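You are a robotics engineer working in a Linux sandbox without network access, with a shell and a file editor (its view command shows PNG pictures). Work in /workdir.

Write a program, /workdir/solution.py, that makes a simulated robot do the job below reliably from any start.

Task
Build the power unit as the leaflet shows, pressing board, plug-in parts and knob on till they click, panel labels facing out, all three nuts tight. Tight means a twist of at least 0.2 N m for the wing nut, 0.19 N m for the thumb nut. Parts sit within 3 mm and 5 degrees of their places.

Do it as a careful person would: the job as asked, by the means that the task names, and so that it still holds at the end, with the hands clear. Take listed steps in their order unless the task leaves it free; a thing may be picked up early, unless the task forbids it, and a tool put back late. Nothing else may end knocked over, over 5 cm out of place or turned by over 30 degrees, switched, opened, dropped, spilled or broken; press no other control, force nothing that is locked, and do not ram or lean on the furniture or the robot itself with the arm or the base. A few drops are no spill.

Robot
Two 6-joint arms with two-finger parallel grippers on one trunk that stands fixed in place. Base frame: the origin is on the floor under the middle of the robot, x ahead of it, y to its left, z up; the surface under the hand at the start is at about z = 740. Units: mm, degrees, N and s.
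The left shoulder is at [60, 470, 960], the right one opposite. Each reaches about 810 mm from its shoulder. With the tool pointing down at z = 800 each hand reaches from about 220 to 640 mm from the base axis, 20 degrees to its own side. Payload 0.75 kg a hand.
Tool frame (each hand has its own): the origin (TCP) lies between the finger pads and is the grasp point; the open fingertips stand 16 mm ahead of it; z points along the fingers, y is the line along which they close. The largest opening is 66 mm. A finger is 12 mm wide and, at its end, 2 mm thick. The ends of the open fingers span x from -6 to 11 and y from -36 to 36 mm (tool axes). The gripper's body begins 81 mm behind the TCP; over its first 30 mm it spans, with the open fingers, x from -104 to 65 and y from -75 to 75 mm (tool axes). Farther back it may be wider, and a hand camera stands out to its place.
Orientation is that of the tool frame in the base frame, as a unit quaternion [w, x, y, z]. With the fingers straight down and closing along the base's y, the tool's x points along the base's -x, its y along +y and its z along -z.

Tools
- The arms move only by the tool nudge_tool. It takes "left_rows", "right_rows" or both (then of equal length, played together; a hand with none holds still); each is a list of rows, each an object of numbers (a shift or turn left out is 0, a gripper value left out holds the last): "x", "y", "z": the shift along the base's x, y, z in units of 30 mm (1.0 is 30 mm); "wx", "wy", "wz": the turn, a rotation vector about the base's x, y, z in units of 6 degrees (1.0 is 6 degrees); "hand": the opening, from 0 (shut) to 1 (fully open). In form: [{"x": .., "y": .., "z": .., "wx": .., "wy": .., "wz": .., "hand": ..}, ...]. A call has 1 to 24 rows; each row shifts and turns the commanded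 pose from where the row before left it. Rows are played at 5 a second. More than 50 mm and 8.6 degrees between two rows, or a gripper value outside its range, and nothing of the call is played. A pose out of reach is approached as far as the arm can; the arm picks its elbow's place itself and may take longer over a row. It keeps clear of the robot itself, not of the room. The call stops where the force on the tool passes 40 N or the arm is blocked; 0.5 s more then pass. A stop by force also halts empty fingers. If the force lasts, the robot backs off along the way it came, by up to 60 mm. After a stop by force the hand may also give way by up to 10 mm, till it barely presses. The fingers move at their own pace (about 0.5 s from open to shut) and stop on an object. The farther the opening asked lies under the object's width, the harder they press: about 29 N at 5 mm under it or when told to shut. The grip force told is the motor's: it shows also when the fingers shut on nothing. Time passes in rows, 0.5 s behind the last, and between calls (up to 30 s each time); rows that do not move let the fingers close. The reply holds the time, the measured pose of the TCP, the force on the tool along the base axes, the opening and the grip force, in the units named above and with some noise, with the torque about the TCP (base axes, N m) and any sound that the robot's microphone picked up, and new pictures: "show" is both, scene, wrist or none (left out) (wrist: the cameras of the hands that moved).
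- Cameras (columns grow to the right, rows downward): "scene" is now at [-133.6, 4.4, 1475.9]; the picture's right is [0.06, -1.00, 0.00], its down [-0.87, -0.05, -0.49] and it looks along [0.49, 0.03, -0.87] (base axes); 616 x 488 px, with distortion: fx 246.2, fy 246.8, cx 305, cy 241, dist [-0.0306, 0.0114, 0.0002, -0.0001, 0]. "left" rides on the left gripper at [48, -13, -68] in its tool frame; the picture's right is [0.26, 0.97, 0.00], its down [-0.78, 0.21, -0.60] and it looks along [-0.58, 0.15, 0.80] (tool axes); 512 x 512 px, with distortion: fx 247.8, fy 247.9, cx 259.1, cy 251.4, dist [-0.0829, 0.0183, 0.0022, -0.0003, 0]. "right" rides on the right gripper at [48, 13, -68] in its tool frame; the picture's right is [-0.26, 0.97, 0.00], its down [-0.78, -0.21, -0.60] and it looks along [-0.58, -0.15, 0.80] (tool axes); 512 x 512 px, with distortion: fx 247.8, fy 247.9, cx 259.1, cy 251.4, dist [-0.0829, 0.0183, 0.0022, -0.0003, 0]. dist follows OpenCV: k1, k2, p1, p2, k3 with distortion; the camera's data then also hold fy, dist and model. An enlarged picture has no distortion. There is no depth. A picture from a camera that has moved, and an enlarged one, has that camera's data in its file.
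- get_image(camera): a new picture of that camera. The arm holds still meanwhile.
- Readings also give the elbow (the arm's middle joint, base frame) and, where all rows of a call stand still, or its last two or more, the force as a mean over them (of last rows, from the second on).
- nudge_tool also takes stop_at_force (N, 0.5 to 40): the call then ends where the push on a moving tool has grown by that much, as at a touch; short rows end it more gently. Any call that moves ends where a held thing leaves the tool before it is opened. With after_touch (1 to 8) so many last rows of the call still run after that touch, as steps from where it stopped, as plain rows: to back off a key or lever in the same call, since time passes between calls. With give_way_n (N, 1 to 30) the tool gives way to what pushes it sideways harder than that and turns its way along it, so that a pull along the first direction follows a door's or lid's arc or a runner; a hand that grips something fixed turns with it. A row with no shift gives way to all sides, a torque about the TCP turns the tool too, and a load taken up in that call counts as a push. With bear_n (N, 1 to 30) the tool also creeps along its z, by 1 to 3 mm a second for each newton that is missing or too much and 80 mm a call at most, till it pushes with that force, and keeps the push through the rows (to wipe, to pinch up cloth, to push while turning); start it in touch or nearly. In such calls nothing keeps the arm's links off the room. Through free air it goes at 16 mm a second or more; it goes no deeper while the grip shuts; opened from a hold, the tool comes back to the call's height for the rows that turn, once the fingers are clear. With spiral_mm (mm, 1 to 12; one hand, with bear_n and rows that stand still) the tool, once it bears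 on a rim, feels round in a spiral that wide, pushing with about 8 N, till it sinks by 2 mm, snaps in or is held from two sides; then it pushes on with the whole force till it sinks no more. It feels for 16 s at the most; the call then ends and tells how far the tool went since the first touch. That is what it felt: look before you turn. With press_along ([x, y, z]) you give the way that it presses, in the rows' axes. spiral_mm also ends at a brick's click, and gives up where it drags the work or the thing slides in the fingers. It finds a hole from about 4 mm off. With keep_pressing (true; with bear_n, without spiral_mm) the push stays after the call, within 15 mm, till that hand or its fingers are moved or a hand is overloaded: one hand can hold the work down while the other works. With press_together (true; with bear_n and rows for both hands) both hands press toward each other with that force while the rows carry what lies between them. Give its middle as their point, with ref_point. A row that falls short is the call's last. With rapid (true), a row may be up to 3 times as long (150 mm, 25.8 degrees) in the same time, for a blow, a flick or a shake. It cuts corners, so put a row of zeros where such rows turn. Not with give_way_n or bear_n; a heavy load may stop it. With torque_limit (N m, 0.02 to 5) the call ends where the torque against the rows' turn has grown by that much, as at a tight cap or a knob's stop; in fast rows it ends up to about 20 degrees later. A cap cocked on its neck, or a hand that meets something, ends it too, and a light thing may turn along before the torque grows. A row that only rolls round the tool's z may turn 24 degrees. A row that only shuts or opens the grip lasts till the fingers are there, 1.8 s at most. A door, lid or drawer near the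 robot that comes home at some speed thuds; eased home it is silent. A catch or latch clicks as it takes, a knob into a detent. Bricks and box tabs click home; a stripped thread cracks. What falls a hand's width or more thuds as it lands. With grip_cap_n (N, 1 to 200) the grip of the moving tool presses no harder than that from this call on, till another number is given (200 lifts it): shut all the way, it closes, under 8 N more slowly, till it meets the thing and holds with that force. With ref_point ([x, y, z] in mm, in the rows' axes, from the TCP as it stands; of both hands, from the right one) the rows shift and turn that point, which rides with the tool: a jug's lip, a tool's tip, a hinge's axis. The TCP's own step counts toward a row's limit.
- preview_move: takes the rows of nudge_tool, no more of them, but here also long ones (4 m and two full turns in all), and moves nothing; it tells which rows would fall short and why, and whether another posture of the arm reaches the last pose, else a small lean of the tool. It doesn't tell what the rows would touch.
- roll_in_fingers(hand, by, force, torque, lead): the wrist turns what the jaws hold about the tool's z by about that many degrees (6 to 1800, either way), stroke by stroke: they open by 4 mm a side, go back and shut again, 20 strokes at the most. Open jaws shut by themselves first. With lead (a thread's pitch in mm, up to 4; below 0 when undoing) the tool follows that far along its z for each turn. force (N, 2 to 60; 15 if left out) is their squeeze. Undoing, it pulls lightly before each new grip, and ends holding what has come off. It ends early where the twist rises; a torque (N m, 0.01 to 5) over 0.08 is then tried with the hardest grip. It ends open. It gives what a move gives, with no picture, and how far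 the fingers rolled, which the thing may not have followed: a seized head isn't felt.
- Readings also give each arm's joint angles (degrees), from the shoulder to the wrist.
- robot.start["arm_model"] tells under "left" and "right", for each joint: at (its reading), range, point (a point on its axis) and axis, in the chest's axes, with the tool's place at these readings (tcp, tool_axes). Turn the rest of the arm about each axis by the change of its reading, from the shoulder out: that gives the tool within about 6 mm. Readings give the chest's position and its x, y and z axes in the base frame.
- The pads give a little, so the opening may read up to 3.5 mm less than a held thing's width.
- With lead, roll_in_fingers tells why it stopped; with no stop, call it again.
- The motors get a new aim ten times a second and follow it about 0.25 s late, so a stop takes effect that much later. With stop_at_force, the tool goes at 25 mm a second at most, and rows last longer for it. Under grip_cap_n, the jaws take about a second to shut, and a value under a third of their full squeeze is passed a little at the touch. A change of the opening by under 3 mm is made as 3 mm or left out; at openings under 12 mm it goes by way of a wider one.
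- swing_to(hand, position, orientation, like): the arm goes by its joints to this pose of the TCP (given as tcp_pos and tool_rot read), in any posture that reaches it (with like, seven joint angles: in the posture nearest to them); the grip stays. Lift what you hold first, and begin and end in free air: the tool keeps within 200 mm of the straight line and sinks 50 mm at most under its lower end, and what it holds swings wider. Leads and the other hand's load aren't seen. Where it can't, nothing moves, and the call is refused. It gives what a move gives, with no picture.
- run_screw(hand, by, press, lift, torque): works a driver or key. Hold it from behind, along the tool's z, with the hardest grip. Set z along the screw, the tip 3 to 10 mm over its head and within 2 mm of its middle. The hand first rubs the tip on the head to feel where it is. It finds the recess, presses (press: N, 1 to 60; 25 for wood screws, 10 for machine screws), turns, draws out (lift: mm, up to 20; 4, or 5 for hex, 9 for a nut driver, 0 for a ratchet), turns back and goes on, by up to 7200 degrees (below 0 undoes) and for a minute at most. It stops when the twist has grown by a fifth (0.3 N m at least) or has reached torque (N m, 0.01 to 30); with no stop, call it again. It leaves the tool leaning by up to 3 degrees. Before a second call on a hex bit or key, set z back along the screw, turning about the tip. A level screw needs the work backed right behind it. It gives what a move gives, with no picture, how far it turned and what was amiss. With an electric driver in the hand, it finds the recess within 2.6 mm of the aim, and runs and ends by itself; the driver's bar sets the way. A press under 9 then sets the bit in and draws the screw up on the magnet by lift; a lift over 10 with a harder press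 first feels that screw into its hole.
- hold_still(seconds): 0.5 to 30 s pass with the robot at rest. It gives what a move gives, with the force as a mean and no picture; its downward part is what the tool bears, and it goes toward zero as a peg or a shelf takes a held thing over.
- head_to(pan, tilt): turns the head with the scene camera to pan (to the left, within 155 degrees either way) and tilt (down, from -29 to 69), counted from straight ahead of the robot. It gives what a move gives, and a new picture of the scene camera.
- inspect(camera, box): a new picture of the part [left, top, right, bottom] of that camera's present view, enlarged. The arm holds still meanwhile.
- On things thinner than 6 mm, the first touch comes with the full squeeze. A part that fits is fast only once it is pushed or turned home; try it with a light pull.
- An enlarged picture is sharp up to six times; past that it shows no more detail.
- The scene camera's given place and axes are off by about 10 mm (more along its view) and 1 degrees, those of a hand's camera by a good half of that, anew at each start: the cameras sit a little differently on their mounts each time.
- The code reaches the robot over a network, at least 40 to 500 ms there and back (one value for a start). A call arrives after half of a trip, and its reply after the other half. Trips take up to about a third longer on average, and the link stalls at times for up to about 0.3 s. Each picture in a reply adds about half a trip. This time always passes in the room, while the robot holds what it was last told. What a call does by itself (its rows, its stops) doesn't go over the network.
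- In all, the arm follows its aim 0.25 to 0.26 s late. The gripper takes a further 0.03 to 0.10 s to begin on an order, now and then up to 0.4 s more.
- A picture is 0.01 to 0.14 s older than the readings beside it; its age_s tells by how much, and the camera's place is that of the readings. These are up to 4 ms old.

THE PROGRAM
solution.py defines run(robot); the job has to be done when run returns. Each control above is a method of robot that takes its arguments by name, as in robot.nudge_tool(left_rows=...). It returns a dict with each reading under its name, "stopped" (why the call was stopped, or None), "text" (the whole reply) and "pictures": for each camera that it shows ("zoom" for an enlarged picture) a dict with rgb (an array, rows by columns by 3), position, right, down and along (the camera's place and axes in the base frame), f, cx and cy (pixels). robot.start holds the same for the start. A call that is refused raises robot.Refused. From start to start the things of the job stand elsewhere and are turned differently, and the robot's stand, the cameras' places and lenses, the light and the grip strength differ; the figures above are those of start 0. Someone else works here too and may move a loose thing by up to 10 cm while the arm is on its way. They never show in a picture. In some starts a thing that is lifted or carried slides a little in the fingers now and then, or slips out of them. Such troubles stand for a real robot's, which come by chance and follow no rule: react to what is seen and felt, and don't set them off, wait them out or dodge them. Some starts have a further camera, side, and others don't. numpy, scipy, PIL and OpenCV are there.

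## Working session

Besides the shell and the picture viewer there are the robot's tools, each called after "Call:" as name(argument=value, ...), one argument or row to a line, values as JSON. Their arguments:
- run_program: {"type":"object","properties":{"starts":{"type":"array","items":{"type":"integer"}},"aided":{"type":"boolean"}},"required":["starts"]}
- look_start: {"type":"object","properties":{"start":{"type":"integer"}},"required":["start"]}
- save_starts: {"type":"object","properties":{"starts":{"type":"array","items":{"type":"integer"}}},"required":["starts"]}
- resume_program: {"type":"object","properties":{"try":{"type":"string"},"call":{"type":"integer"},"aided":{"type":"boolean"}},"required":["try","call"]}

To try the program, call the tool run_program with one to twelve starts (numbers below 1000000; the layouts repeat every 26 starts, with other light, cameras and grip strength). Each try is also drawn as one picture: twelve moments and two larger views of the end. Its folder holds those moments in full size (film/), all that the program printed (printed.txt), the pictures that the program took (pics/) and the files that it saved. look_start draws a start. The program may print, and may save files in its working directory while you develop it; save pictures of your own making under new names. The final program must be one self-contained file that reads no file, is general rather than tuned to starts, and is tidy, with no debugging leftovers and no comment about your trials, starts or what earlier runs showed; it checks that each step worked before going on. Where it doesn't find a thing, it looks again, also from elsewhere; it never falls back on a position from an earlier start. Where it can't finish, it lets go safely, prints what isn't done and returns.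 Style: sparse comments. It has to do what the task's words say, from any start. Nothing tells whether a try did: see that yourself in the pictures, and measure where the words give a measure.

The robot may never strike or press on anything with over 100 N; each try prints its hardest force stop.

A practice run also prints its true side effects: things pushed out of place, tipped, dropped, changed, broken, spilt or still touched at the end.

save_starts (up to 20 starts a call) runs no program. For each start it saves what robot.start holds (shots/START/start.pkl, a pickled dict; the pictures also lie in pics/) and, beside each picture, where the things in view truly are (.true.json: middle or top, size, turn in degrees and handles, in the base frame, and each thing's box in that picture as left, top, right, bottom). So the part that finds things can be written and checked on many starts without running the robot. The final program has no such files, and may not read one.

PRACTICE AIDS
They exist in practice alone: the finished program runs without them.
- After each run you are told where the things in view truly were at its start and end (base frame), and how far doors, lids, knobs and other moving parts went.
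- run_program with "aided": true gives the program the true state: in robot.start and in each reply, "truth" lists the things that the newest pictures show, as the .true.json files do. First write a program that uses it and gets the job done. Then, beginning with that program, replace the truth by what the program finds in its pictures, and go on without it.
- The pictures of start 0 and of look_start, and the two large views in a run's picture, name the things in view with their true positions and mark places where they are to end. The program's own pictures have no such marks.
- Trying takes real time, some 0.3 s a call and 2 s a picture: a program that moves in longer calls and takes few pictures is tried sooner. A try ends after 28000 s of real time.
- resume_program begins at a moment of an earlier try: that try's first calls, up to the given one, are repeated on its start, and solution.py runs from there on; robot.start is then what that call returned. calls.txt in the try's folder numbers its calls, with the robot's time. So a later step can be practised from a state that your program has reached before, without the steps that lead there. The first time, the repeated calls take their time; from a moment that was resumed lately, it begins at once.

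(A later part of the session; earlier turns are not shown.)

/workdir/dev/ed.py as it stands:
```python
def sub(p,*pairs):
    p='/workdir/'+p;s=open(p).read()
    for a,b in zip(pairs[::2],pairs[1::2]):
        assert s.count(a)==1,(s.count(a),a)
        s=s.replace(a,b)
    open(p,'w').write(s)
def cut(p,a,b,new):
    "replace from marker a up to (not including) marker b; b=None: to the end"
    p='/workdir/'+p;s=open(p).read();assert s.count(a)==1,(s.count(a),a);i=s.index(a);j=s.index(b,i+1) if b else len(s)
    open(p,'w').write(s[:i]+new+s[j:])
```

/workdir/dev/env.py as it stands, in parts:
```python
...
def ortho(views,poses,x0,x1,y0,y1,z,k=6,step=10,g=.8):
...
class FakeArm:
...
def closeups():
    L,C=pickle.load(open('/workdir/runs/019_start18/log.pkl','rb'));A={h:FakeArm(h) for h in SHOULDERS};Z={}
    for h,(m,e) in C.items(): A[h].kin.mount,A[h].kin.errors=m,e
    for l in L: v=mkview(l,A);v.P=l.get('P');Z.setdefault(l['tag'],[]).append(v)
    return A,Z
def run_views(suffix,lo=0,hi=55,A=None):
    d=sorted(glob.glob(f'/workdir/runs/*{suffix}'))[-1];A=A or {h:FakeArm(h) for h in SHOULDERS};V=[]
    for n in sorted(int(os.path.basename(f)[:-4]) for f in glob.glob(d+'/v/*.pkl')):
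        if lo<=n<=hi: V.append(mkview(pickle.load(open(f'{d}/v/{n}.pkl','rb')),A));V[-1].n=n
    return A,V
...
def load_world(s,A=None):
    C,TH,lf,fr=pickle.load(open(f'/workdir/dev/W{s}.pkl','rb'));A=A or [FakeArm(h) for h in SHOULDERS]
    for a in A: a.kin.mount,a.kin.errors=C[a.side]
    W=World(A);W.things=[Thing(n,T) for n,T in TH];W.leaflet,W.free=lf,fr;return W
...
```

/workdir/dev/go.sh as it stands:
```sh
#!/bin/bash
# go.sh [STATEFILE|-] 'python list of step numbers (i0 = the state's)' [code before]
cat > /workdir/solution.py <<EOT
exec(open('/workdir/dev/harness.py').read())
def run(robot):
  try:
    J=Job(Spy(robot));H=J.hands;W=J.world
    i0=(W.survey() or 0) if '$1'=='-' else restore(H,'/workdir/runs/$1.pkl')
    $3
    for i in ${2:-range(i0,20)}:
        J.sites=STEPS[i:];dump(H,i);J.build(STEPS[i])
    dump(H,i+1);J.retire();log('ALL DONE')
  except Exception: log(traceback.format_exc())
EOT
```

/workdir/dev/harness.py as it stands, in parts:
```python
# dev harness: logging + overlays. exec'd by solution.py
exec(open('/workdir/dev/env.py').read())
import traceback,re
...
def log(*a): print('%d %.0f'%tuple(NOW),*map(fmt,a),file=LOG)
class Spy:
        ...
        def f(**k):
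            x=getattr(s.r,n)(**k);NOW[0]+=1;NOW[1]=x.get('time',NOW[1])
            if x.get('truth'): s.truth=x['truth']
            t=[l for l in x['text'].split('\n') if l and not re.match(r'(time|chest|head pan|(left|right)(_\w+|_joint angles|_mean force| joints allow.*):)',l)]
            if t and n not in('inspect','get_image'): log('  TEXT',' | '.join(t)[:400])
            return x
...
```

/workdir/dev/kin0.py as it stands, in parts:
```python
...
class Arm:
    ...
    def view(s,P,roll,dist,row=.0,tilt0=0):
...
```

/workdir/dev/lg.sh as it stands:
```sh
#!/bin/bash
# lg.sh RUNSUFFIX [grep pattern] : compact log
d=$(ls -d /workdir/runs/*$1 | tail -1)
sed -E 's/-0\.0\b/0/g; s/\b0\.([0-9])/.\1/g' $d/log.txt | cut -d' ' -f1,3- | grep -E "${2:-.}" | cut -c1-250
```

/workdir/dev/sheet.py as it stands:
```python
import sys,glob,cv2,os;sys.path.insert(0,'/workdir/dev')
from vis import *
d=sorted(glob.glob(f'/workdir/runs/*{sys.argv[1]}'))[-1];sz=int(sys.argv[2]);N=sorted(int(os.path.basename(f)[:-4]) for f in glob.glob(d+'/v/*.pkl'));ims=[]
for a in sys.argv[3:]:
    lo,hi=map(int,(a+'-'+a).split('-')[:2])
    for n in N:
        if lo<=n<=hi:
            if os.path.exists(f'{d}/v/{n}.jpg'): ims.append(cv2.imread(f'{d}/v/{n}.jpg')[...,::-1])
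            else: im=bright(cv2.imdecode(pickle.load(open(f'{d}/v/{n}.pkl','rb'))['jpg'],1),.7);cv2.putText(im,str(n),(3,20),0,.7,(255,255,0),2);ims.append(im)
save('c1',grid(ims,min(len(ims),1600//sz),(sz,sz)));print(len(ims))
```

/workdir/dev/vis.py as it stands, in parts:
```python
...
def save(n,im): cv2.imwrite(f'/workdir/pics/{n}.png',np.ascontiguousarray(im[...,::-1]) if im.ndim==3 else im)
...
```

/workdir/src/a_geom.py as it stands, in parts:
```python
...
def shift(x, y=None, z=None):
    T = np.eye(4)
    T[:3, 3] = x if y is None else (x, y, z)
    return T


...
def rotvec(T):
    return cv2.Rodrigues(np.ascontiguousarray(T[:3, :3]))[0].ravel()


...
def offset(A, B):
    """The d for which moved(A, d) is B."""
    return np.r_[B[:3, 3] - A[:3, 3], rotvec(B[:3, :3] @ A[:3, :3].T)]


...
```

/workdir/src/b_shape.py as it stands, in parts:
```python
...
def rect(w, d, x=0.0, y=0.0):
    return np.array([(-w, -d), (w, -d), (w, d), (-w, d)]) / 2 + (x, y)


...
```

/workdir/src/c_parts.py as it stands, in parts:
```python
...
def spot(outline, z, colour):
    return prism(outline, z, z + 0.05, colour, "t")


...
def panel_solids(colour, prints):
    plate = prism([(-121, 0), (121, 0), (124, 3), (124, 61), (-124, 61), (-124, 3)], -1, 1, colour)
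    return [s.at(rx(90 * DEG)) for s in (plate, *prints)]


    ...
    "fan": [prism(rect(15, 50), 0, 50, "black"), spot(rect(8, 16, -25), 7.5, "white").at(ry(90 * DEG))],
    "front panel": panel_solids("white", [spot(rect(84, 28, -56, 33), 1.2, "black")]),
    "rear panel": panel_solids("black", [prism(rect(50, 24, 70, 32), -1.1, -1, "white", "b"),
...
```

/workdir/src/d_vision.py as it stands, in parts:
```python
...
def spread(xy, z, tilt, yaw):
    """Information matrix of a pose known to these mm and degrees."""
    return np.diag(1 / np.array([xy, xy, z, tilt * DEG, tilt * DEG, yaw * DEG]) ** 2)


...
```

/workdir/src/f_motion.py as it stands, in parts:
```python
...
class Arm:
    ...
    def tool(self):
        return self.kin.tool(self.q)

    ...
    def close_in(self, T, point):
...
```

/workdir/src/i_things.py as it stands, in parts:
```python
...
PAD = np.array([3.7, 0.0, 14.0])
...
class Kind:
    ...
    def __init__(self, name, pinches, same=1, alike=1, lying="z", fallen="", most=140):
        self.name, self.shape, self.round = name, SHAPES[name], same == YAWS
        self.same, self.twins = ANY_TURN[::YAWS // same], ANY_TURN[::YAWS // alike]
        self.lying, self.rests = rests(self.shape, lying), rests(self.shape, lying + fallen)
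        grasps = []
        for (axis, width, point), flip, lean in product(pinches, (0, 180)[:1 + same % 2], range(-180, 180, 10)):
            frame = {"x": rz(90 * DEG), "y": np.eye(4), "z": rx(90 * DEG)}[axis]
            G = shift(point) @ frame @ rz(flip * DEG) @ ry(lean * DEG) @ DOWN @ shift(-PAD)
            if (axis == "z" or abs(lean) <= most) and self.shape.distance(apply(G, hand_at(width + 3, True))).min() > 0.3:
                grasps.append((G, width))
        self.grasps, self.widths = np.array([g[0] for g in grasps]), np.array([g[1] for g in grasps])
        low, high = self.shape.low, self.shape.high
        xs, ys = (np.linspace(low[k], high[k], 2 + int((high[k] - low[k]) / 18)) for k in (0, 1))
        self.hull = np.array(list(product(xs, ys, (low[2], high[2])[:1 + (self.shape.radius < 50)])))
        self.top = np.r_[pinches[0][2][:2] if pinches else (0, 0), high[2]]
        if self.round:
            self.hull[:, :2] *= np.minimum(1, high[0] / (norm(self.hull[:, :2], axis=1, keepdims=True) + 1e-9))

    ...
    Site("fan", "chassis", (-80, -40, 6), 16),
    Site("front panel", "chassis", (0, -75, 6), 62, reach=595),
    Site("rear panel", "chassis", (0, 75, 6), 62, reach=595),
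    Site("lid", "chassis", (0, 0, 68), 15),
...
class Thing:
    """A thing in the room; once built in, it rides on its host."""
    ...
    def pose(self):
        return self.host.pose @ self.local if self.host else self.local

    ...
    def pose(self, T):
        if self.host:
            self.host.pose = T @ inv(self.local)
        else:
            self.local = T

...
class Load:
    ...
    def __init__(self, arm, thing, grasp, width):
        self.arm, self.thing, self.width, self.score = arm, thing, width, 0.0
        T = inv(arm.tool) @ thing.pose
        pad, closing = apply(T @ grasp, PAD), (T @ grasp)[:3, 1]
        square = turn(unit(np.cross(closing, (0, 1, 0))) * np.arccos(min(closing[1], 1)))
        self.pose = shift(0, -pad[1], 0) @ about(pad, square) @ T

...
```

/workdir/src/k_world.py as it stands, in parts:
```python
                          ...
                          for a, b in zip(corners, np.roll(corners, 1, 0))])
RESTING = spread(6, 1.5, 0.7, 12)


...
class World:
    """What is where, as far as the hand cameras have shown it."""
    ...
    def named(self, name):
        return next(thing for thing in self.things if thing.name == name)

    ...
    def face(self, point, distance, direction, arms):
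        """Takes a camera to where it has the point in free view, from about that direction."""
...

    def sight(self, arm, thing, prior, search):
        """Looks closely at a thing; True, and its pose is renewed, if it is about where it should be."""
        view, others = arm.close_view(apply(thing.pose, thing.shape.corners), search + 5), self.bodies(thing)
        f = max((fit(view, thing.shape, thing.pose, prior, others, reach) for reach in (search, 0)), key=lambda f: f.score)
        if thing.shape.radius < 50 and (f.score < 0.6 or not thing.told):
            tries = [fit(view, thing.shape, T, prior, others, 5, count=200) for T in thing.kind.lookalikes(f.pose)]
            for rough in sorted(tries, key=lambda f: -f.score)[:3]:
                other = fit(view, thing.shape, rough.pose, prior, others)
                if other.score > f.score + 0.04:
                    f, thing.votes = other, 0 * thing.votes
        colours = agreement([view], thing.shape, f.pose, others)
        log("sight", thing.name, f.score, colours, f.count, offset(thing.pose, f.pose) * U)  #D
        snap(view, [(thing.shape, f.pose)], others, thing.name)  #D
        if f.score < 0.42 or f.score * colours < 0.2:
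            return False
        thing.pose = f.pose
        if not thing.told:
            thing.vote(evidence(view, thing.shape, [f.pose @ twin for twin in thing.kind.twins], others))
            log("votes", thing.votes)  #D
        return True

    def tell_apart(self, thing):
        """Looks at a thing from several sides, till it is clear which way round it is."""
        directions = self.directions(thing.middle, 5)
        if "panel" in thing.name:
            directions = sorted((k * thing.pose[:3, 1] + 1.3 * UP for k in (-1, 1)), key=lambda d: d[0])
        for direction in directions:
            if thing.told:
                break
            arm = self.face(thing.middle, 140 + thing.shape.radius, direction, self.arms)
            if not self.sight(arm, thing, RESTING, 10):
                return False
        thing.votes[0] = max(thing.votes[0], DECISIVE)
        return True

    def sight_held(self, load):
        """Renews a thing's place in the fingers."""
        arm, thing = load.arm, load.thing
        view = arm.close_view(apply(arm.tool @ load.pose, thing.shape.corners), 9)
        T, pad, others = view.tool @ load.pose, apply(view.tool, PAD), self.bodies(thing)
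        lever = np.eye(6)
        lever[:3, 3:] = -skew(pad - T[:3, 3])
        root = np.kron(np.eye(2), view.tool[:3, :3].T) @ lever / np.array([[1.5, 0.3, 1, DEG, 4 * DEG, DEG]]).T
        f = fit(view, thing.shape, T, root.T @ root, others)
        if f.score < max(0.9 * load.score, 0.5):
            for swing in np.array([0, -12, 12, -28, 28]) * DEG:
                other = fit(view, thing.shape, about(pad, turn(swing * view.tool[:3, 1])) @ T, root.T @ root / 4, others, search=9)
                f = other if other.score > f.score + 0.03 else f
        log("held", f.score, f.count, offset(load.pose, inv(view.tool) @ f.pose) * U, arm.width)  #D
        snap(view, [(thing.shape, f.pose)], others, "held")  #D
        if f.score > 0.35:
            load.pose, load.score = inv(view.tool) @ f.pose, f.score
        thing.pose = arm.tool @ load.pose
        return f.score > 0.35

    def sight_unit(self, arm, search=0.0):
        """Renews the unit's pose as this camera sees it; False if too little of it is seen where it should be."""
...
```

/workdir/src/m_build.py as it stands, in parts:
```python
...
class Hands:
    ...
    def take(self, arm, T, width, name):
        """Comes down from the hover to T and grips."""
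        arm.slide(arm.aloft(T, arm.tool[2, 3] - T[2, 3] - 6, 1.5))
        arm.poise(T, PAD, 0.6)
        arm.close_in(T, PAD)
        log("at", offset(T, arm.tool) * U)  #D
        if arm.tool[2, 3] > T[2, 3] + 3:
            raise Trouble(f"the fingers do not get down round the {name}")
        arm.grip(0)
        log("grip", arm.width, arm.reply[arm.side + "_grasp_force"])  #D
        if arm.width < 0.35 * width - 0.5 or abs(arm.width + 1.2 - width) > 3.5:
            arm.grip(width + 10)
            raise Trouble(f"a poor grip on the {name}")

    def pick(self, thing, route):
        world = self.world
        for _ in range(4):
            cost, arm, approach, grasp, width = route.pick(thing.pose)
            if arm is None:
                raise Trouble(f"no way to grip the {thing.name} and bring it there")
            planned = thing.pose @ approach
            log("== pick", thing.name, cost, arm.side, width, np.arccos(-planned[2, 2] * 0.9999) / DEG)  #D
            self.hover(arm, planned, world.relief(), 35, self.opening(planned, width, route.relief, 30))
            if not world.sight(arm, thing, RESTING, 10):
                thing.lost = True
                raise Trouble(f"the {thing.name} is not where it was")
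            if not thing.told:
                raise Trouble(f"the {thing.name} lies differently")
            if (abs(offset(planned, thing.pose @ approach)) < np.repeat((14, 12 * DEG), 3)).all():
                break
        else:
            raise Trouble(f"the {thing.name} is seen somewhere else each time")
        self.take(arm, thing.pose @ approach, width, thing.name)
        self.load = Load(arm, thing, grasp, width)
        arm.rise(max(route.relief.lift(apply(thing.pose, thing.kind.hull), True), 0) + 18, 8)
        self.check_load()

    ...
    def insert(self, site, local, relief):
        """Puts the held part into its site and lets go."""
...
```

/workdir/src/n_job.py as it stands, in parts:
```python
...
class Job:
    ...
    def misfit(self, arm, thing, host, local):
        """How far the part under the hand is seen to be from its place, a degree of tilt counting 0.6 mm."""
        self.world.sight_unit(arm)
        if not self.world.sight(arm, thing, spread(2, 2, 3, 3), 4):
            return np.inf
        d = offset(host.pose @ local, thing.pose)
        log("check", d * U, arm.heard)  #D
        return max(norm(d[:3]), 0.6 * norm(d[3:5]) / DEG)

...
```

View /workdir/pics/c1.png

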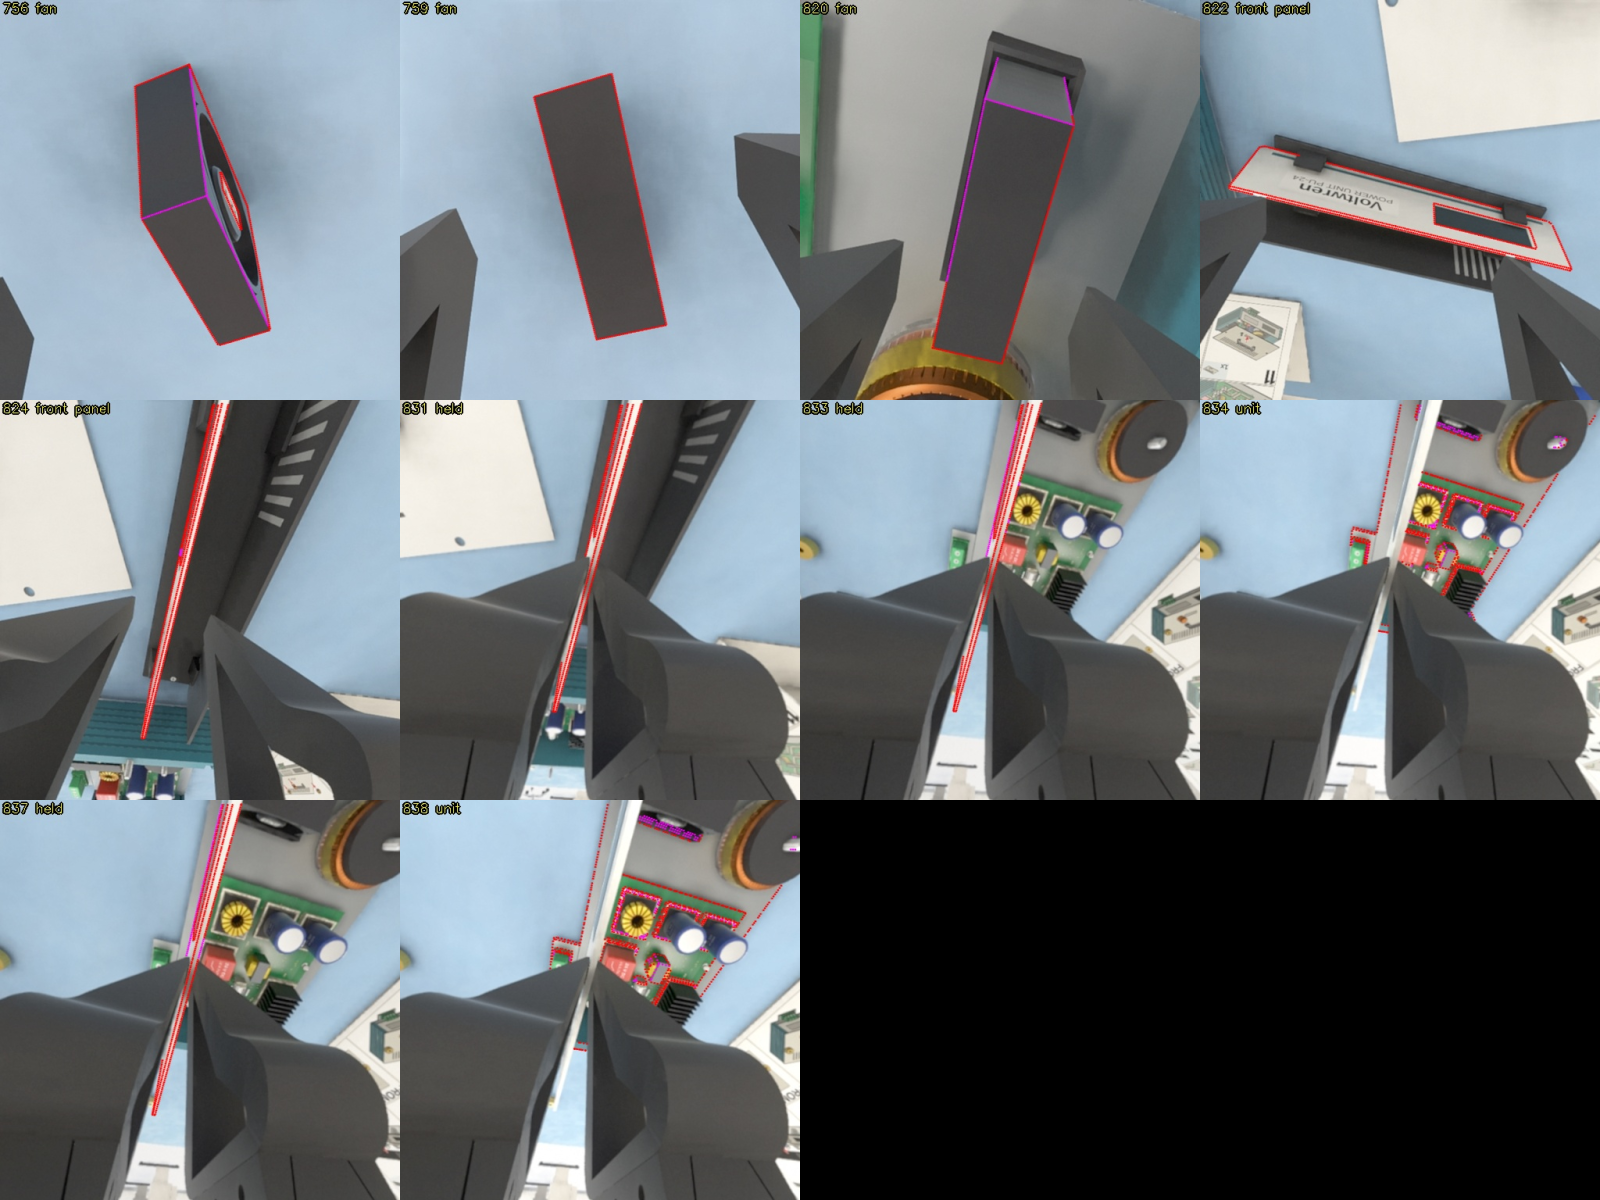

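```bash
cd /workdir && cat > /tmp/e.py <<'E'
import sys;sys.path.insert(0,'/workdir/dev')
from ed import *
sub('src/i_things.py','self.pose = shift(0, -pad[1], 0)','self.pose = self.taken = shift(0, -pad[1], 0)',
'''        self.lying, self.rests =''','''        self.prior = spread(6, 1.5, 0.7, 12) if lying else spread(1.5, 0.3, 0.12, 2)
        self.lying, self.rests =''','(0, -75, 6), 62,','(0, -75, 6), 62, 8,','(0, 75, 6), 62,','(0, 75, 6), 62, 8,')
sub('src/k_world.py','RESTING = spread(6, 1.5, 0.7, 12)\n','','thing, RESTING, 10','thing, thing.kind.prior, 10',
'f = fit(view, thing.shape, T, root.T @ root, others)\n','f = fit(view, thing.shape, view.tool @ load.taken, prior * (1 if len(thing.kind.rests) else 9), others, start=T)\n',
'''DEG, 4 * DEG, DEG]]).T
''','''DEG, 4 * DEG, DEG]]).T
        prior = root.T @ root
''','root.T @ root / 4','prior / 4',
'''                f = other if other.score > f.score + 0.03 else f
''','''                if other.score > f.score + 0.05:
                    f, load.taken = other, inv(view.tool) @ other.pose
''',
'''        directions = self.directions(thing.middle, 5)
        if "panel" in thing.name:
            directions = sorted((k * thing.pose[:3, 1] + 1.3 * UP for k in (-1, 1)), key=lambda d: d[0])
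        for direction in directions:
''','''        for direction in self.sides(thing):
''','''    def sight(self''','''    def sides(self, thing):
        """The same for a thing; a panel is looked at from its label first."""
        if "panel" not in thing.name:
            return self.directions(thing.middle, 5)
        label = thing.pose[:3, 1] * (1 if "rear" in thing.name else -1)
        return [label + 1.3 * UP, 1.3 * UP - label]

    def sight(self''')
sub('src/m_build.py','thing, RESTING, 10','thing, thing.kind.prior, 10','''        arm.close_in(T, PAD)
        log("at", offset(T''','''        for _ in range(2):
            if arm.tool[2, 3] > T[2, 3] + 1.8:
                arm.close_in(T, PAD)
        log("at", offset(T''')
sub('src/n_job.py','''        self.world.sight_unit(arm)
        if not''','''        if "panel" in thing.name:
            self.world.face(thing.middle, 240, self.world.sides(thing)[0], [arm])
        self.world.sight_unit(arm)
        if not''')
E
python3 /tmp/e.py; python3 dev/lint.py; dev/go.sh 031_start18/state820; sed -i 's/^TRIES=3/TRIES=2/' dev/harness.py
```

```text
attr? {'SPREAD', 'from_matrix', 'setter', 'from_rotvec', 'CORNER', 'CELLS'}
name? set() unused {'on_plane', 'wrap'}
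2312 lines; long: 2
```

Call:
resume_program(
  try="031_start18",
  call=820,
  aided=true,
)

```text
start 18: the program ran to its end; ended at 1133 s after 83 calls; force stops 0; side effects: none; picture: runs/032_start18/film.png
truly, at the start (base frame, mm): unit chassis middle [485.0, 267.0, 781.0], turned -83.0 degrees; white transformer seat middle [249.0, 358.0, 747.0], turned 154.0 degrees; ring transformer middle [286.0, 263.0, 755.0], turned -88.0 degrees; clamp disc middle [205.0, -28.0, 744.0], turned 129.0 degrees; case fan middle [617.0, -126.0, 765.0], turned 140.0 degrees; white front panel middle [490.0, 555.0, 775.0], turned -90.0 degrees; black rear panel middle [530.0, 555.0, 775.0], turned -90.0 degrees; unit lid middle [332.0, 626.0, 753.0], turned 112.0 degrees; main board middle [491.0, 15.0, 752.0], turned -84.0 degrees; blue capacitor middle [303.0, 119.0, 752.0], turned -13.0 degrees; blue capacitor middle [371.0, 19.0, 752.0], turned -64.0 degrees; yellow choke middle [543.0, -244.0, 751.0], turned -172.0 degrees; red relay middle [304.0, -66.0, 751.0], turned -142.0 degrees; black heat sink middle [600.0, 26.0, 756.0], turned -86.0 degrees; white fuse middle [276.0, 25.0, 755.0], turned -90.0 degrees; white fuse middle [312.0, 25.0, 755.0], turned -90.0 degrees
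truly, at the end (base frame, mm): unit chassis middle [483.0, 267.0, 781.0], turned -83.0 degrees; white transformer seat middle [522.0, 352.0, 753.0], turned 131.0 degrees; ring transformer middle [523.0, 351.0, 764.0], turned -118.0 degrees; clamp disc middle [521.0, 352.0, 783.0], turned 93.0 degrees; case fan middle [449.0, 343.0, 771.0], turned -83.0 degrees; white front panel middle [423.0, 259.0, 777.0], turned -83.0 degrees; black rear panel middle [530.0, 555.0, 775.0], turned -90.0 degrees; unit lid middle [332.0, 626.0, 753.0], turned 112.0 degrees; main board middle [502.0, 229.0, 764.0], turned -83.0 degrees; blue capacitor middle [497.0, 279.0, 776.0], turned -83.0 degrees; blue capacitor middle [535.0, 283.0, 776.0], turned -83.0 degrees; yellow choke middle [458.0, 272.0, 765.0], turned -83.0 degrees; red relay middle [459.0, 230.0, 770.0], turned -84.0 degrees; black heat sink middle [546.0, 200.0, 770.0], turned -83.0 degrees; white fuse middle [467.0, 182.0, 766.0], turned -83.0 degrees; white fuse middle [499.0, 186.0, 766.0], turned -83.0 degrees
```

```bash
cd /workdir && dev/lg.sh 032_start18 '####|TROUBLE|TEXT|check|sunk|wigg|push|press|Error|File|ALL|nut \[' | cut -c1-100 | head -60;  dev/lg.sh 032_start18 'twist' | awk '{printf "%s ",$3}'
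```

```text
820 #### STATE 14 front panel
856 sunk [.0 -.5 4.2 -.2 -.2 -.2]
862 check [-1.1 .2 5.2 .1 -2.8 -.3] 
862 !!! TROUBLE the front panel does not sit right
895 sunk [.5 .1 4.9 .1 -.1 -.1]
901 check [-1.0 .2 5.7 .2 -3.0 -.2] 
901 !!! TROUBLE the front panel does not sit right
 File "solution.py", line 8, in run
 File "/workdir/src/n_job.py", line 111, in build
 File "/workdir/src/n_job.py", line 21, in persist
```

```bash
cd /workdir && dev/lg.sh 032_start18 | awk '($1<=865)' | cut -c1-100; python3 dev/sheet.py 032_start18 760 822 862
```

```text
820 #### STATE 14 front panel
822 sight front panel .78 .80 658 [-.4 .4 .0 0 .1 -.2]
822 evidence [708.6 154.9] [56.2 .0]
822 votes [609.9 .0]
822 == pick front panel .06 left 2 .91
824 sight front panel .64 .67 694 [-.2 -.4 .1 .0 .3 .2]
828 at [.1 .3 .2 .3 0 -.5]
829 grip 1.60 33.20
831 held .70 574 [-.2 -.3 -.3 .6 -.2 -.2] 1.60
831 put .03 True [419.5 260.0 746.6]
833 held .65 573 [.3 .4 .3 -.7 .4 -.1] 1.60
834 unit .79 230 [.4 .8 -.1 .6 .1 .4]
837 held .65 573 [-.2 .0 .0 .0 -.3 .0] 1.60
838 unit .79 257 [-.2 -.2 -.2 .0 -.1 .0]
839 at [-.1 -1.2 .5 -.4 .1 .1]
843 at [-.5 .7 .3 0 -.2 .2]
847 at [.0 .1 -.3 -.4 -.2 0]
856 sunk [.0 -.5 4.2 -.2 -.2 -.2]
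861 unit .65 203 [.1 -.1 -.4 .0 0 -.2]
862 sight front panel .88 .74 614 [-1.1 .6 .5 .1 -2.6 -.2]
862 check [-1.1 .2 5.2 .1 -2.8 -.3] 
862 !!! TROUBLE the front panel does not sit right
864 == pick front panel .07 left 2 3.07
2
```

View /workdir/pics/c1.png

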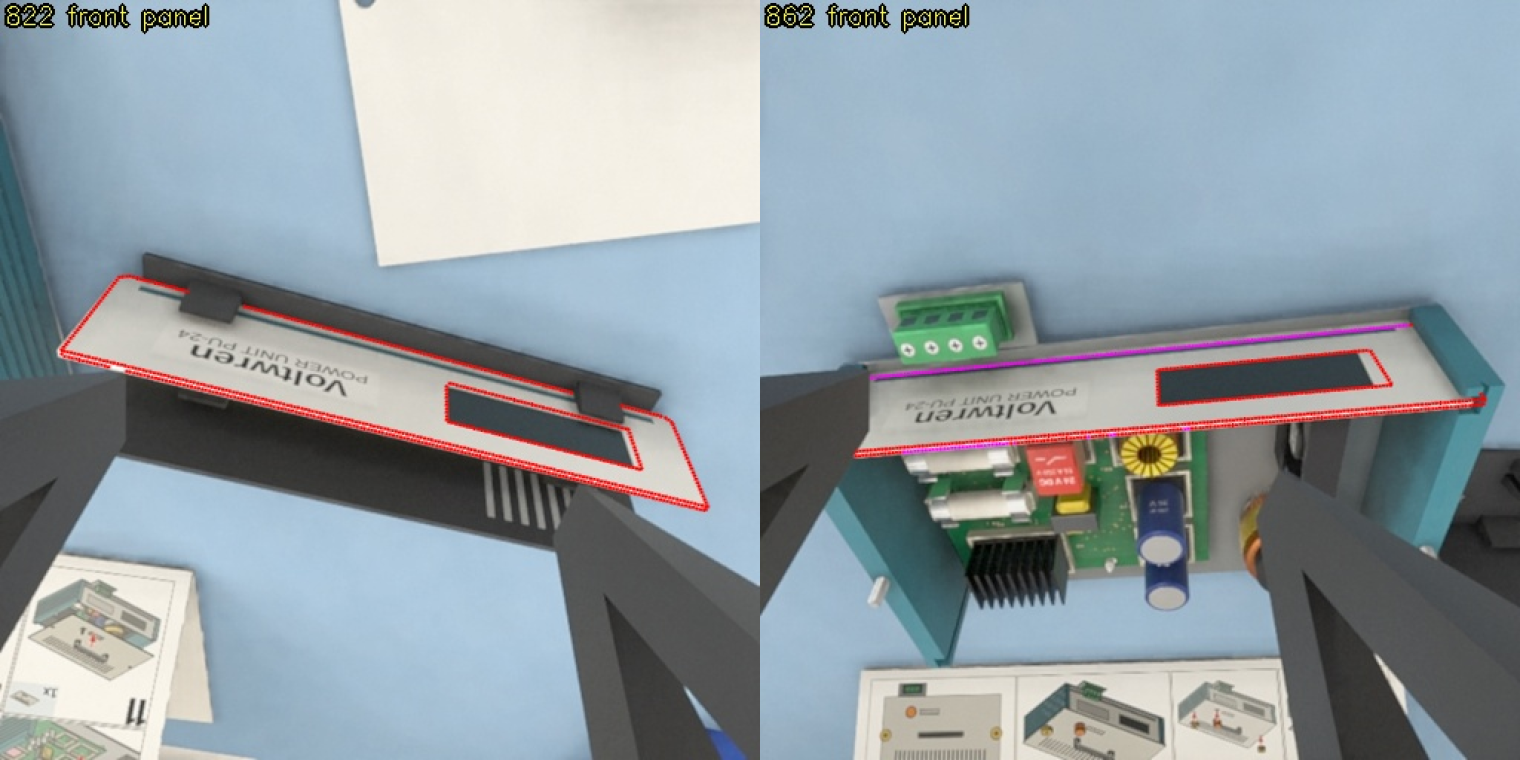

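```bash
cd /workdir && sed -n '17,51p;77,82p' dev/env.py | cut -c1-220; cat > /tmp/t.py <<'E'
exec(open('/workdir/dev/env.py').read())
d=pickle.load(open('/workdir/runs/031_start18/state820.pkl','rb'))
for n,T,h,v in d['things']:
    if n in('rack','front panel','rear panel','chassis','lid'): print(n,T[:3,3].round(1),(rotvec(T)/DEG).round(1))
for s in (0,1,4,5,9,12,20,24): print(s,load_world(s).named('rack').pose[:3,3].round(1),end=' ')
E
python3 /tmp/t.py
```

```text
def ortho(views,poses,x0,x1,y0,y1,z,k=6,step=10,g=.8):
    Y,X=np.mgrid[y1:y0:-1/k,x0:x1:1/k];ims=[]
    for v,T in zip(views,poses):
        uv=v.project(apply(T,np.stack([X,Y,X*0+z],-1))).astype(np.float32)
        im=cv2.remap(v.rgb,uv[...,0],uv[...,1],cv2.INTER_CUBIC).astype(np.float32);im[~v.inside(uv)]=np.nan;ims.append(im)
    im=bright(np.nan_to_num(np.nanmedian(ims,0) if len(ims)>1 else ims[0]),g)
    for x in np.arange(np.ceil(x0/step)*step,x1,step):
        cv2.putText(im,'%g'%x,(int((x-x0)*k)-8,12),0,.4,(255,255,0),1)
        for y in np.arange(np.ceil(y0/step)*step,y1,step):
            cv2.drawMarker(im,(int(round((x-x0)*k)),int(round((y1-y)*k))),(255,0,0),0,5);cv2.putText(im,'%g'%y,(0,int((y1-y)*k)+4),0,.4,(255,255,0),1)
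    return im
def tune(make,P,free,views,poses,priors=None,others=None,it=(4,3,2.5,2.5),sig=1.5):
    """fit shape parameters and one pose per view"""
    P=dict(P);poses=list(poses);p0=list(poses);P0=dict(P)
    for width in it:
        sh=make(P);alt=[make({**P,k:P[k]+.01}) for k in free];n=len(free);N=n+6*len(views)
        H=np.zeros((N,N));g=np.zeros(N);sc=[]
        H[:n,:n]=np.eye(n)/sig**2;g[:n]=[(P0[k]-P[k])/sig**2 for k in free]
        for i,(v,T) in enumerate(zip(views,poses)):
            o=Outline(v,sh,T,others[i] if others else getattr(v,'hand',()),2500);s=slice(n+6*i,n+6*i+6)
            pr=spread(30,30,10,10) if priors is None else priors
            H[s,s]+=pr;g[s]+=pr@offset(T,p0[i])
            if len(o)<10: continue
            e,st,J=o.match(T,int(width+1),1,.7*width);A=np.zeros((len(e),N));A[:,s]=J
            for j,a in enumerate(alt):
                dp=((a.a-sh.a)[o.edge]*(1-o.along[:,None])+(a.b-sh.b)[o.edge]*o.along[:,None])/.01
                A[:,j]=((dp@T[:3,:3].T)*J[:,:3]).sum(1)
            w=o.weight*st/(1+(e/(.5*width))**2)**2*.3
            H+=(A*w[:,None]).T@A;g+=A.T@(w*e);sc.append(o.weight@(st/(1+(e/1.5)**4))/o.weight.sum())
        d=np.linalg.solve(H,g)
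        for j,k in enumerate(free): P[k]+=d[j]
        poses=[moved(T,d[n+6*i:n+6*i+6]) for i,T in enumerate(poses)]
    sd=np.sqrt(np.diag(np.linalg.inv(H)))
    print('scores',np.array(sc));print(', '.join(f'{k}={P[k]:.2f}'+('?' if sd[j]>.3 else '') for j,k in enumerate(free)))
    return P,poses
def run_views(suffix,lo=0,hi=55,A=None):
    d=sorted(glob.glob(f'/workdir/runs/*{suffix}'))[-1];A=A or {h:FakeArm(h) for h in SHOULDERS};V=[]
    for n in sorted(int(os.path.basename(f)[:-4]) for f in glob.glob(d+'/v/*.pkl')):
        if lo<=n<=hi: V.append(mkview(pickle.load(open(f'{d}/v/{n}.pkl','rb')),A));V[-1].n=n
    return A,V
NOTES=[]
lid [326.4 626.3 740.1] [ -0.1  -0.1 112.3]
chassis [494.  268.8 740.6] [ -0.4  -0.4 -83.2]
rack [504.8 556.8 739.5] [ -0.3   0.2 -89.7]
front panel [484.8 556.7 743.6] [ -0.3   0.2 -89.7]
rear panel [524.8 556.9 743.4] [ -0.3   0.2 -89.7]
0 [505.1 563.4 739.6] 1 [511.3 403.5 739.4] 4 [506.  408.2 739. ] 5 [611.4 452.6 740.2] 9 [564.8 351.3 740.2] 12 [516.1 499.3 740.2] 20 [508.7 355.6 738.1] 24 [513.  405.2 739.3] 
```

```bash
cd /workdir && cat >> dev/env.py <<'E'
def state(path):
    "arms and world as dumped in runs/PATH.pkl"
    d=pickle.load(open(f'/workdir/runs/{path}.pkl','rb'));A={h:FakeArm(h) for h in SHOULDERS};W=World(list(A.values()));W.leaflet,W.free=d['leaflet'],d['free'];W.things=[Thing(*t[:2]) for t in d['things']]
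    for t,(_,_,h,v) in zip(W.things,d['things']): t.host,t.votes=None if h is None else W.things[h],v
    for a,x in zip(A.values(),d['arms']): a.kin.mount,a.kin.errors,a.aim,a.balance,a.lens=x
    return A,W
E
cat > /tmp/t.py <<'E'
exec(open('/workdir/dev/env.py').read())
A,W=state('031_start18/state820');_,V=run_views('032_start18',820,910,A);V={v.n:v for v in V};print(list(V))
ch=W.named('chassis');P=W.named('front panel').pose
ims=[ortho([V[822]],[P@rx(90*DEG)],-135,135,-10,75,1,k=5.5),ortho([V[861]],[ch.pose@shift(0,-75,6)@rx(90*DEG)],-135,135,-10,75,1,k=5.5)]
C=closeups();print(type(C),len(C))
save('c1',np.vstack(ims))
E
python3 /tmp/t.py; sed -n '72,76p' dev/env.py | cut -c1-250
```

```text
[822, 824, 831, 833, 834, 837, 838, 861, 862, 866, 873, 875, 876, 879, 880, 900, 901]
<class 'tuple'> 2
def closeups():
    L,C=pickle.load(open('/workdir/runs/019_start18/log.pkl','rb'));A={h:FakeArm(h) for h in SHOULDERS};Z={}
    for h,(m,e) in C.items(): A[h].kin.mount,A[h].kin.errors=m,e
    for l in L: v=mkview(l,A);v.P=l.get('P');Z.setdefault(l['tag'],[]).append(v)
    return A,Z
```

View /workdir/pics/c1.png

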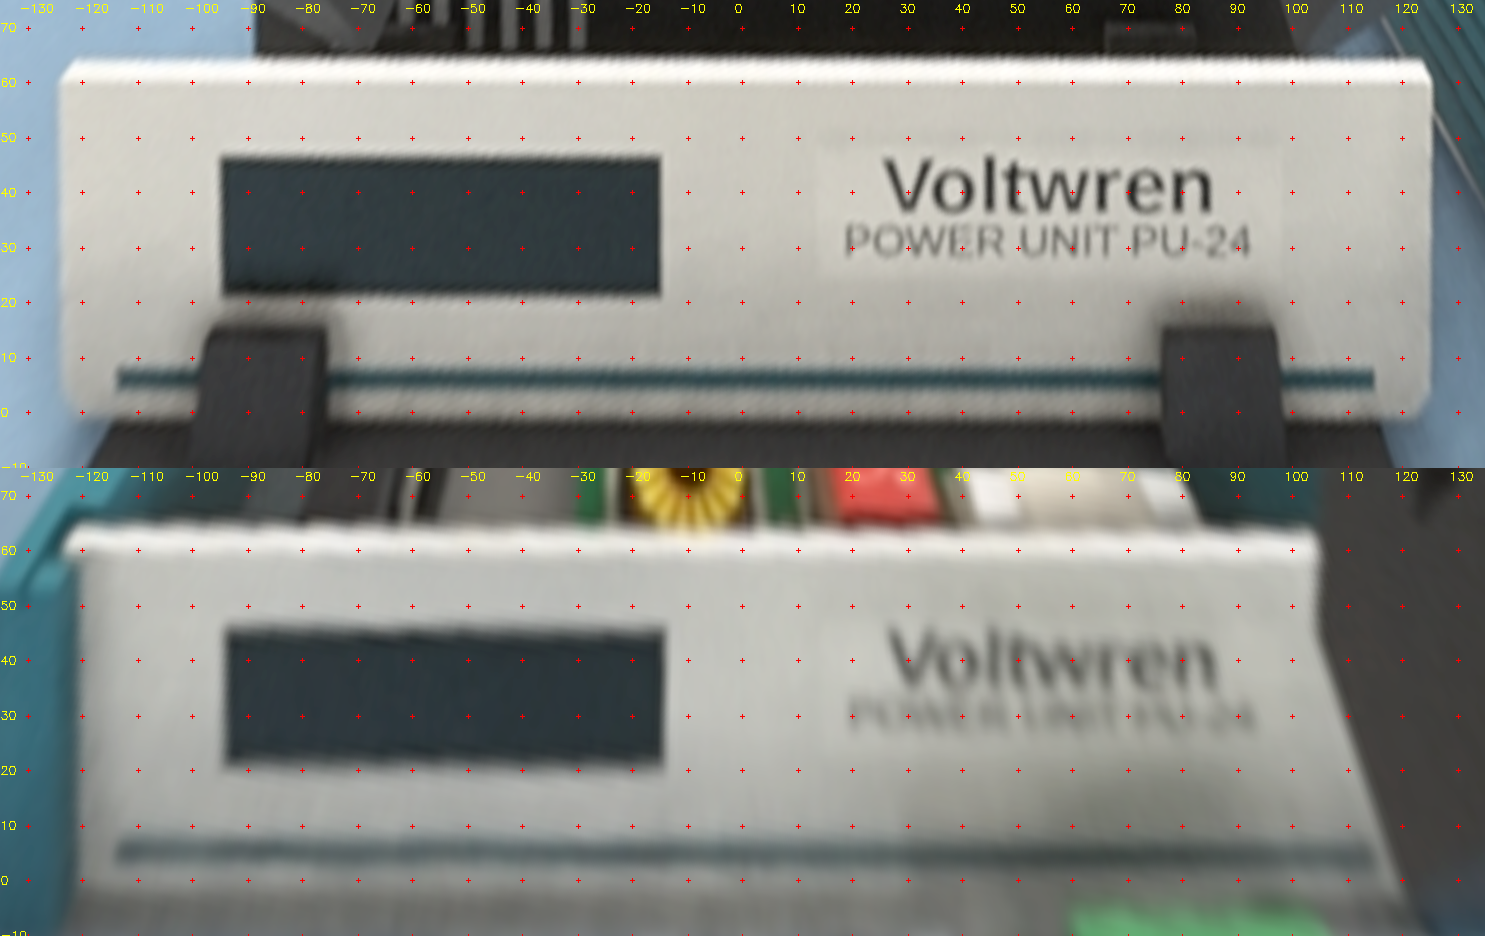

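```bash
cd /workdir && cat > /tmp/e.py <<'E'
import sys;sys.path.insert(0,'/workdir/dev')
from ed import *
sub('src/c_parts.py','[spot(rect(84, 28, -56, 33), 1.2, "black")]','[spot(rect(80, 25.5, -55, 34.7), 1.1, "black"),\n                                          spot(rect(228, 3.2, 0, 7), 1.1, "teal")]','(124, 61), (-124, 61)','(124, 61.5), (-124, 61.5)')
sub('src/k_world.py','def sight(self, arm, thing, prior, search):','def sight(self, arm, thing, prior, search, *or_at):',
'''        f = max((fit(view, thing.shape, thing.pose, prior, others, reach) for reach in (search, 0)), key=lambda f: f.score)
''','''        f = max((fit(view, thing.shape, T, prior, others, reach) for T in (thing.pose, *or_at) for reach in (search, 0)),
                key=lambda f: f.score)
''')
sub('src/n_job.py','spread(2, 2, 3, 3), 4)','spread(2, 2, 3, 3), 4, host.pose @ local)')
E
python3 /tmp/e.py; cat > dev/ls.sh <<'E'
#!/bin/bash
# ls.sh RUN [from call] : one line per step
/workdir/dev/lg.sh $1 '####|TROUBLE|TEXT|check|sunk|wigg|push|press|Error|ALL|nut \[|== |search' | awk -v f=${2:-0} '$1>=f||/Error/' | python3 -c "
import sys,re
for l in sys.stdin:
    w=l.replace('[',' ').replace(']',' ').split()
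    k=w[1] if len(w)>1 else ''
    if k=='####': print('\n'+w[0],' '.join(w[3:])[:9],end=': ')
    elif k=='sunk': print('s'+w[4],end=' ')
    elif k=='wiggled': print('w'+w[4],end=' ')
    elif k in('push','press'): print(k[:2]+w[2]+':'+w[5],end=' ')
    elif k=='check': print('CHK('+' '.join(w[2:8])+')',end=' ')
    elif k=='nut': print('n'+w[4],end=' ')
    elif k=='==' and w[2]=='pick': print(w[-3][0].upper()+w[-1].split('.')[0],end=' ')
    elif k=='sight': pass
    elif k=='TEXT' and w[2:]==['heard:','snap']: print('*',end='')
    else: print('<'+' '.join(w).replace('!!! TROUBLE','!')[:130]+'>',end=' ')
print()"
E
chmod +x dev/ls.sh
```

```text
(no output)
```

Call:
resume_program(
  try="031_start18",
  call=820,
  aided=true,
)

```text
start 18: the program ran to its end; ended at 1388 s after 290 calls; force stops 0; side effects: wj rear is still touched; picture: runs/033_start18/film.png
truly, at the start (base frame, mm): unit chassis middle [485.0, 267.0, 781.0], turned -83.0 degrees; white transformer seat middle [249.0, 358.0, 747.0], turned 154.0 degrees; ring transformer middle [286.0, 263.0, 755.0], turned -88.0 degrees; clamp disc middle [205.0, -28.0, 744.0], turned 129.0 degrees; case fan middle [617.0, -126.0, 765.0], turned 140.0 degrees; white front panel middle [490.0, 555.0, 775.0], turned -90.0 degrees; black rear panel middle [530.0, 555.0, 775.0], turned -90.0 degrees; unit lid middle [332.0, 626.0, 753.0], turned 112.0 degrees; main board middle [491.0, 15.0, 752.0], turned -84.0 degrees; blue capacitor middle [303.0, 119.0, 752.0], turned -13.0 degrees; blue capacitor middle [371.0, 19.0, 752.0], turned -64.0 degrees; yellow choke middle [543.0, -244.0, 751.0], turned -172.0 degrees; red relay middle [304.0, -66.0, 751.0], turned -142.0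 degrees; black heat sink middle [600.0, 26.0, 756.0], turned -86.0 degrees; white fuse middle [276.0, 25.0, 755.0], turned -90.0 degrees; white fuse middle [312.0, 25.0, 755.0], turned -90.0 degrees
truly, at the end (base frame, mm): unit chassis middle [485.0, 267.0, 781.0], turned -83.0 degrees; white transformer seat middle [523.0, 352.0, 753.0], turned 131.0 degrees; ring transformer middle [524.0, 352.0, 764.0], turned -118.0 degrees; clamp disc middle [523.0, 352.0, 783.0], turned 91.0 degrees; case fan middle [450.0, 343.0, 771.0], turned -83.0 degrees; white front panel middle [424.0, 260.0, 777.0], turned -83.0 degrees; black rear panel middle [577.0, 276.0, 916.0], turned -84.0 degrees; unit lid middle [332.0, 626.0, 753.0], turned 112.0 degrees; main board middle [503.0, 229.0, 764.0], turned -83.0 degrees; blue capacitor middle [499.0, 279.0, 776.0], turned -83.0 degrees; blue capacitor middle [537.0, 284.0, 776.0], turned -83.0 degrees; yellow choke middle [460.0, 272.0, 765.0], turned -83.0 degrees; red relay middle [461.0, 229.0, 770.0], turned -83.0 degrees; black heat sink middle [547.0, 200.0, 770.0], turned -82.0 degrees; white fuse middle [469.0, 182.0, 766.0], turned -83.0 degrees; white fuse middle [501.0, 186.0, 766.0], turned -83.0 degrees
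```

```bash
cd /workdir && dev/ls.sh 033_start18;  dev/lg.sh 033_start18 'twist' | awk '{printf "%s ",$3}'
```

```text
820 14 front : L s-.4 CHK(-.2 .3 -.1 .1 -.1 0) 
865 15 rear p: L s62.2 w55.5 s55.5 w51.8 s51.8 w48.1 s-1.4 CHK(3.6 2.5 -.6 4.9 -3.1 -1.8) <936 ! the rear panel does not sit right> L5 s33.2 w33.4 s33.2 w33.1 s28.8 w29.3 s28.2 w28.7 s28.7 w28.8 s29.3 w28.3 s27.9 w28.2 s27.5 w27.7 <1108 ! the rear panel does not go in> 
```

```bash
cd /workdir && dev/lg.sh 033_start18 | awk '($1>=865&&$1<=940)' | cut -c1-100; cat > /tmp/t.py <<'E'
exec(open('/workdir/dev/env.py').read())
A,W=state('033_start18/state865');_,V=run_views('033_start18',865,940,A);n=[v.n for v in V];V={v.n:v for v in V};print(n)
ch=W.named('chassis');P=W.named('rear panel').pose
ims=[ortho([V[n[0]]],[P@rx(90*DEG)],-135,135,-10,75,-1,k=5),ortho([V[n[-3]]],[ch.pose@shift(0,75,6)@rx(90*DEG)],-135,135,-10,75,-1,k=5)]
ims.append(np.hstack([cv2.resize(cv2.imread(f'/workdir/runs/033_start18/v/{k}.jpg')[...,::-1],(450,450)) for k in(n[0],n[3],936)]))
save('c1',np.vstack(ims))
E
python3 /tmp/t.py
```

```text
865 sight front panel .93 .74 635 [-.6 .5 -.5 .3 .1 -.3]
865 check [-.2 .3 -.1 .1 -.1 0] 
865 #### STATE 15 rear panel
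867 sight rear panel .79 .58 668 [-.3 -.7 .7 .0 -.2 -.2]
867 evidence [809.2 521.5] [40.7 .0]
867 votes [328.4 .0]
867 == pick rear panel .06 left 2 .83
870 sight rear panel .70 .58 464 [-.5 -.5 .1 0 .1 -.2]
874 at [-1.0 -.1 -.1 -.2 -.3 -.2]
875 grip 1.80 33.00
877 held .54 441 [.1 .1 0 -.1 .1 -.7] 1.60
877 put .04 True [568.7 278.5 745.4]
880 held .86 435 [.2 -.3 -.1 .5 .3 .4] 1.60
881 unit .82 246 [-.1 .3 2.6 .0 -.2 .6]
884 held .84 435 [.0 0 0 .0 .0 0] 1.60
885 unit .84 239 [0 -.2 -.3 -.1 0 .0]
886 at [1.5 1.2 4.2 -.1 -.7 .4]
890 at [-.7 0 -.2 .2 .0 .2]
894 at [-1.0 .5 .2 0 .2 -.2]
896 sunk [.6 -.3 62.2 -.2 -.2 -.2]
897 wiggled [-1.8 1.2 55.5 .3 .5 -.5]
898 sunk [-.3 .6 55.5 .0 .2 -.3]
899 wiggled [-1.2 -.5 51.8 .1 .4 -.4]
900 sunk [-.9 -.5 51.8 .1 .3 -.4]
901 wiggled [-1.0 -1.2 48.1 .2 .3 -.6]
903 held .85 432 [.4 -.2 .1 .2 .5 .0] 1.60
904 unit .77 264 [.0 .0 .3 0 0 -.1]
907 held .84 432 [.1 .2 -.1 -.2 .1 0] 1.60
908 unit .84 229 [.1 .2 -.4 -.1 .1 .0]
909 at [-1.0 .7 -3.3 .6 .2 -.1]
913 at [.1 -1.5 1.1 0 -.1 .2]
917 at [.0 -.8 .6 -.3 0 .3]
930 sunk [1.0 -1.4 -1.4 -.5 -.5 -.1]
935 unit .75 206 [-.2 0 -1.2 .0 .0 -.5]
936 sight rear panel .59 .64 481 [2.6 3.3 -.8 5.3 -2.6 -2.1]
936 check [3.6 2.5 -.6 4.9 -3.1 -1.8] 
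936 !!! TROUBLE the rear panel does not sit right
938 == pick rear panel .11 left 2 5.81
940 sight rear panel .56 .60 451 [1.2 .1 .0 .0 0 1.4]
[865, 867, 870, 877, 880, 881, 884, 885, 903, 904, 907, 908, 935, 936, 940]
```

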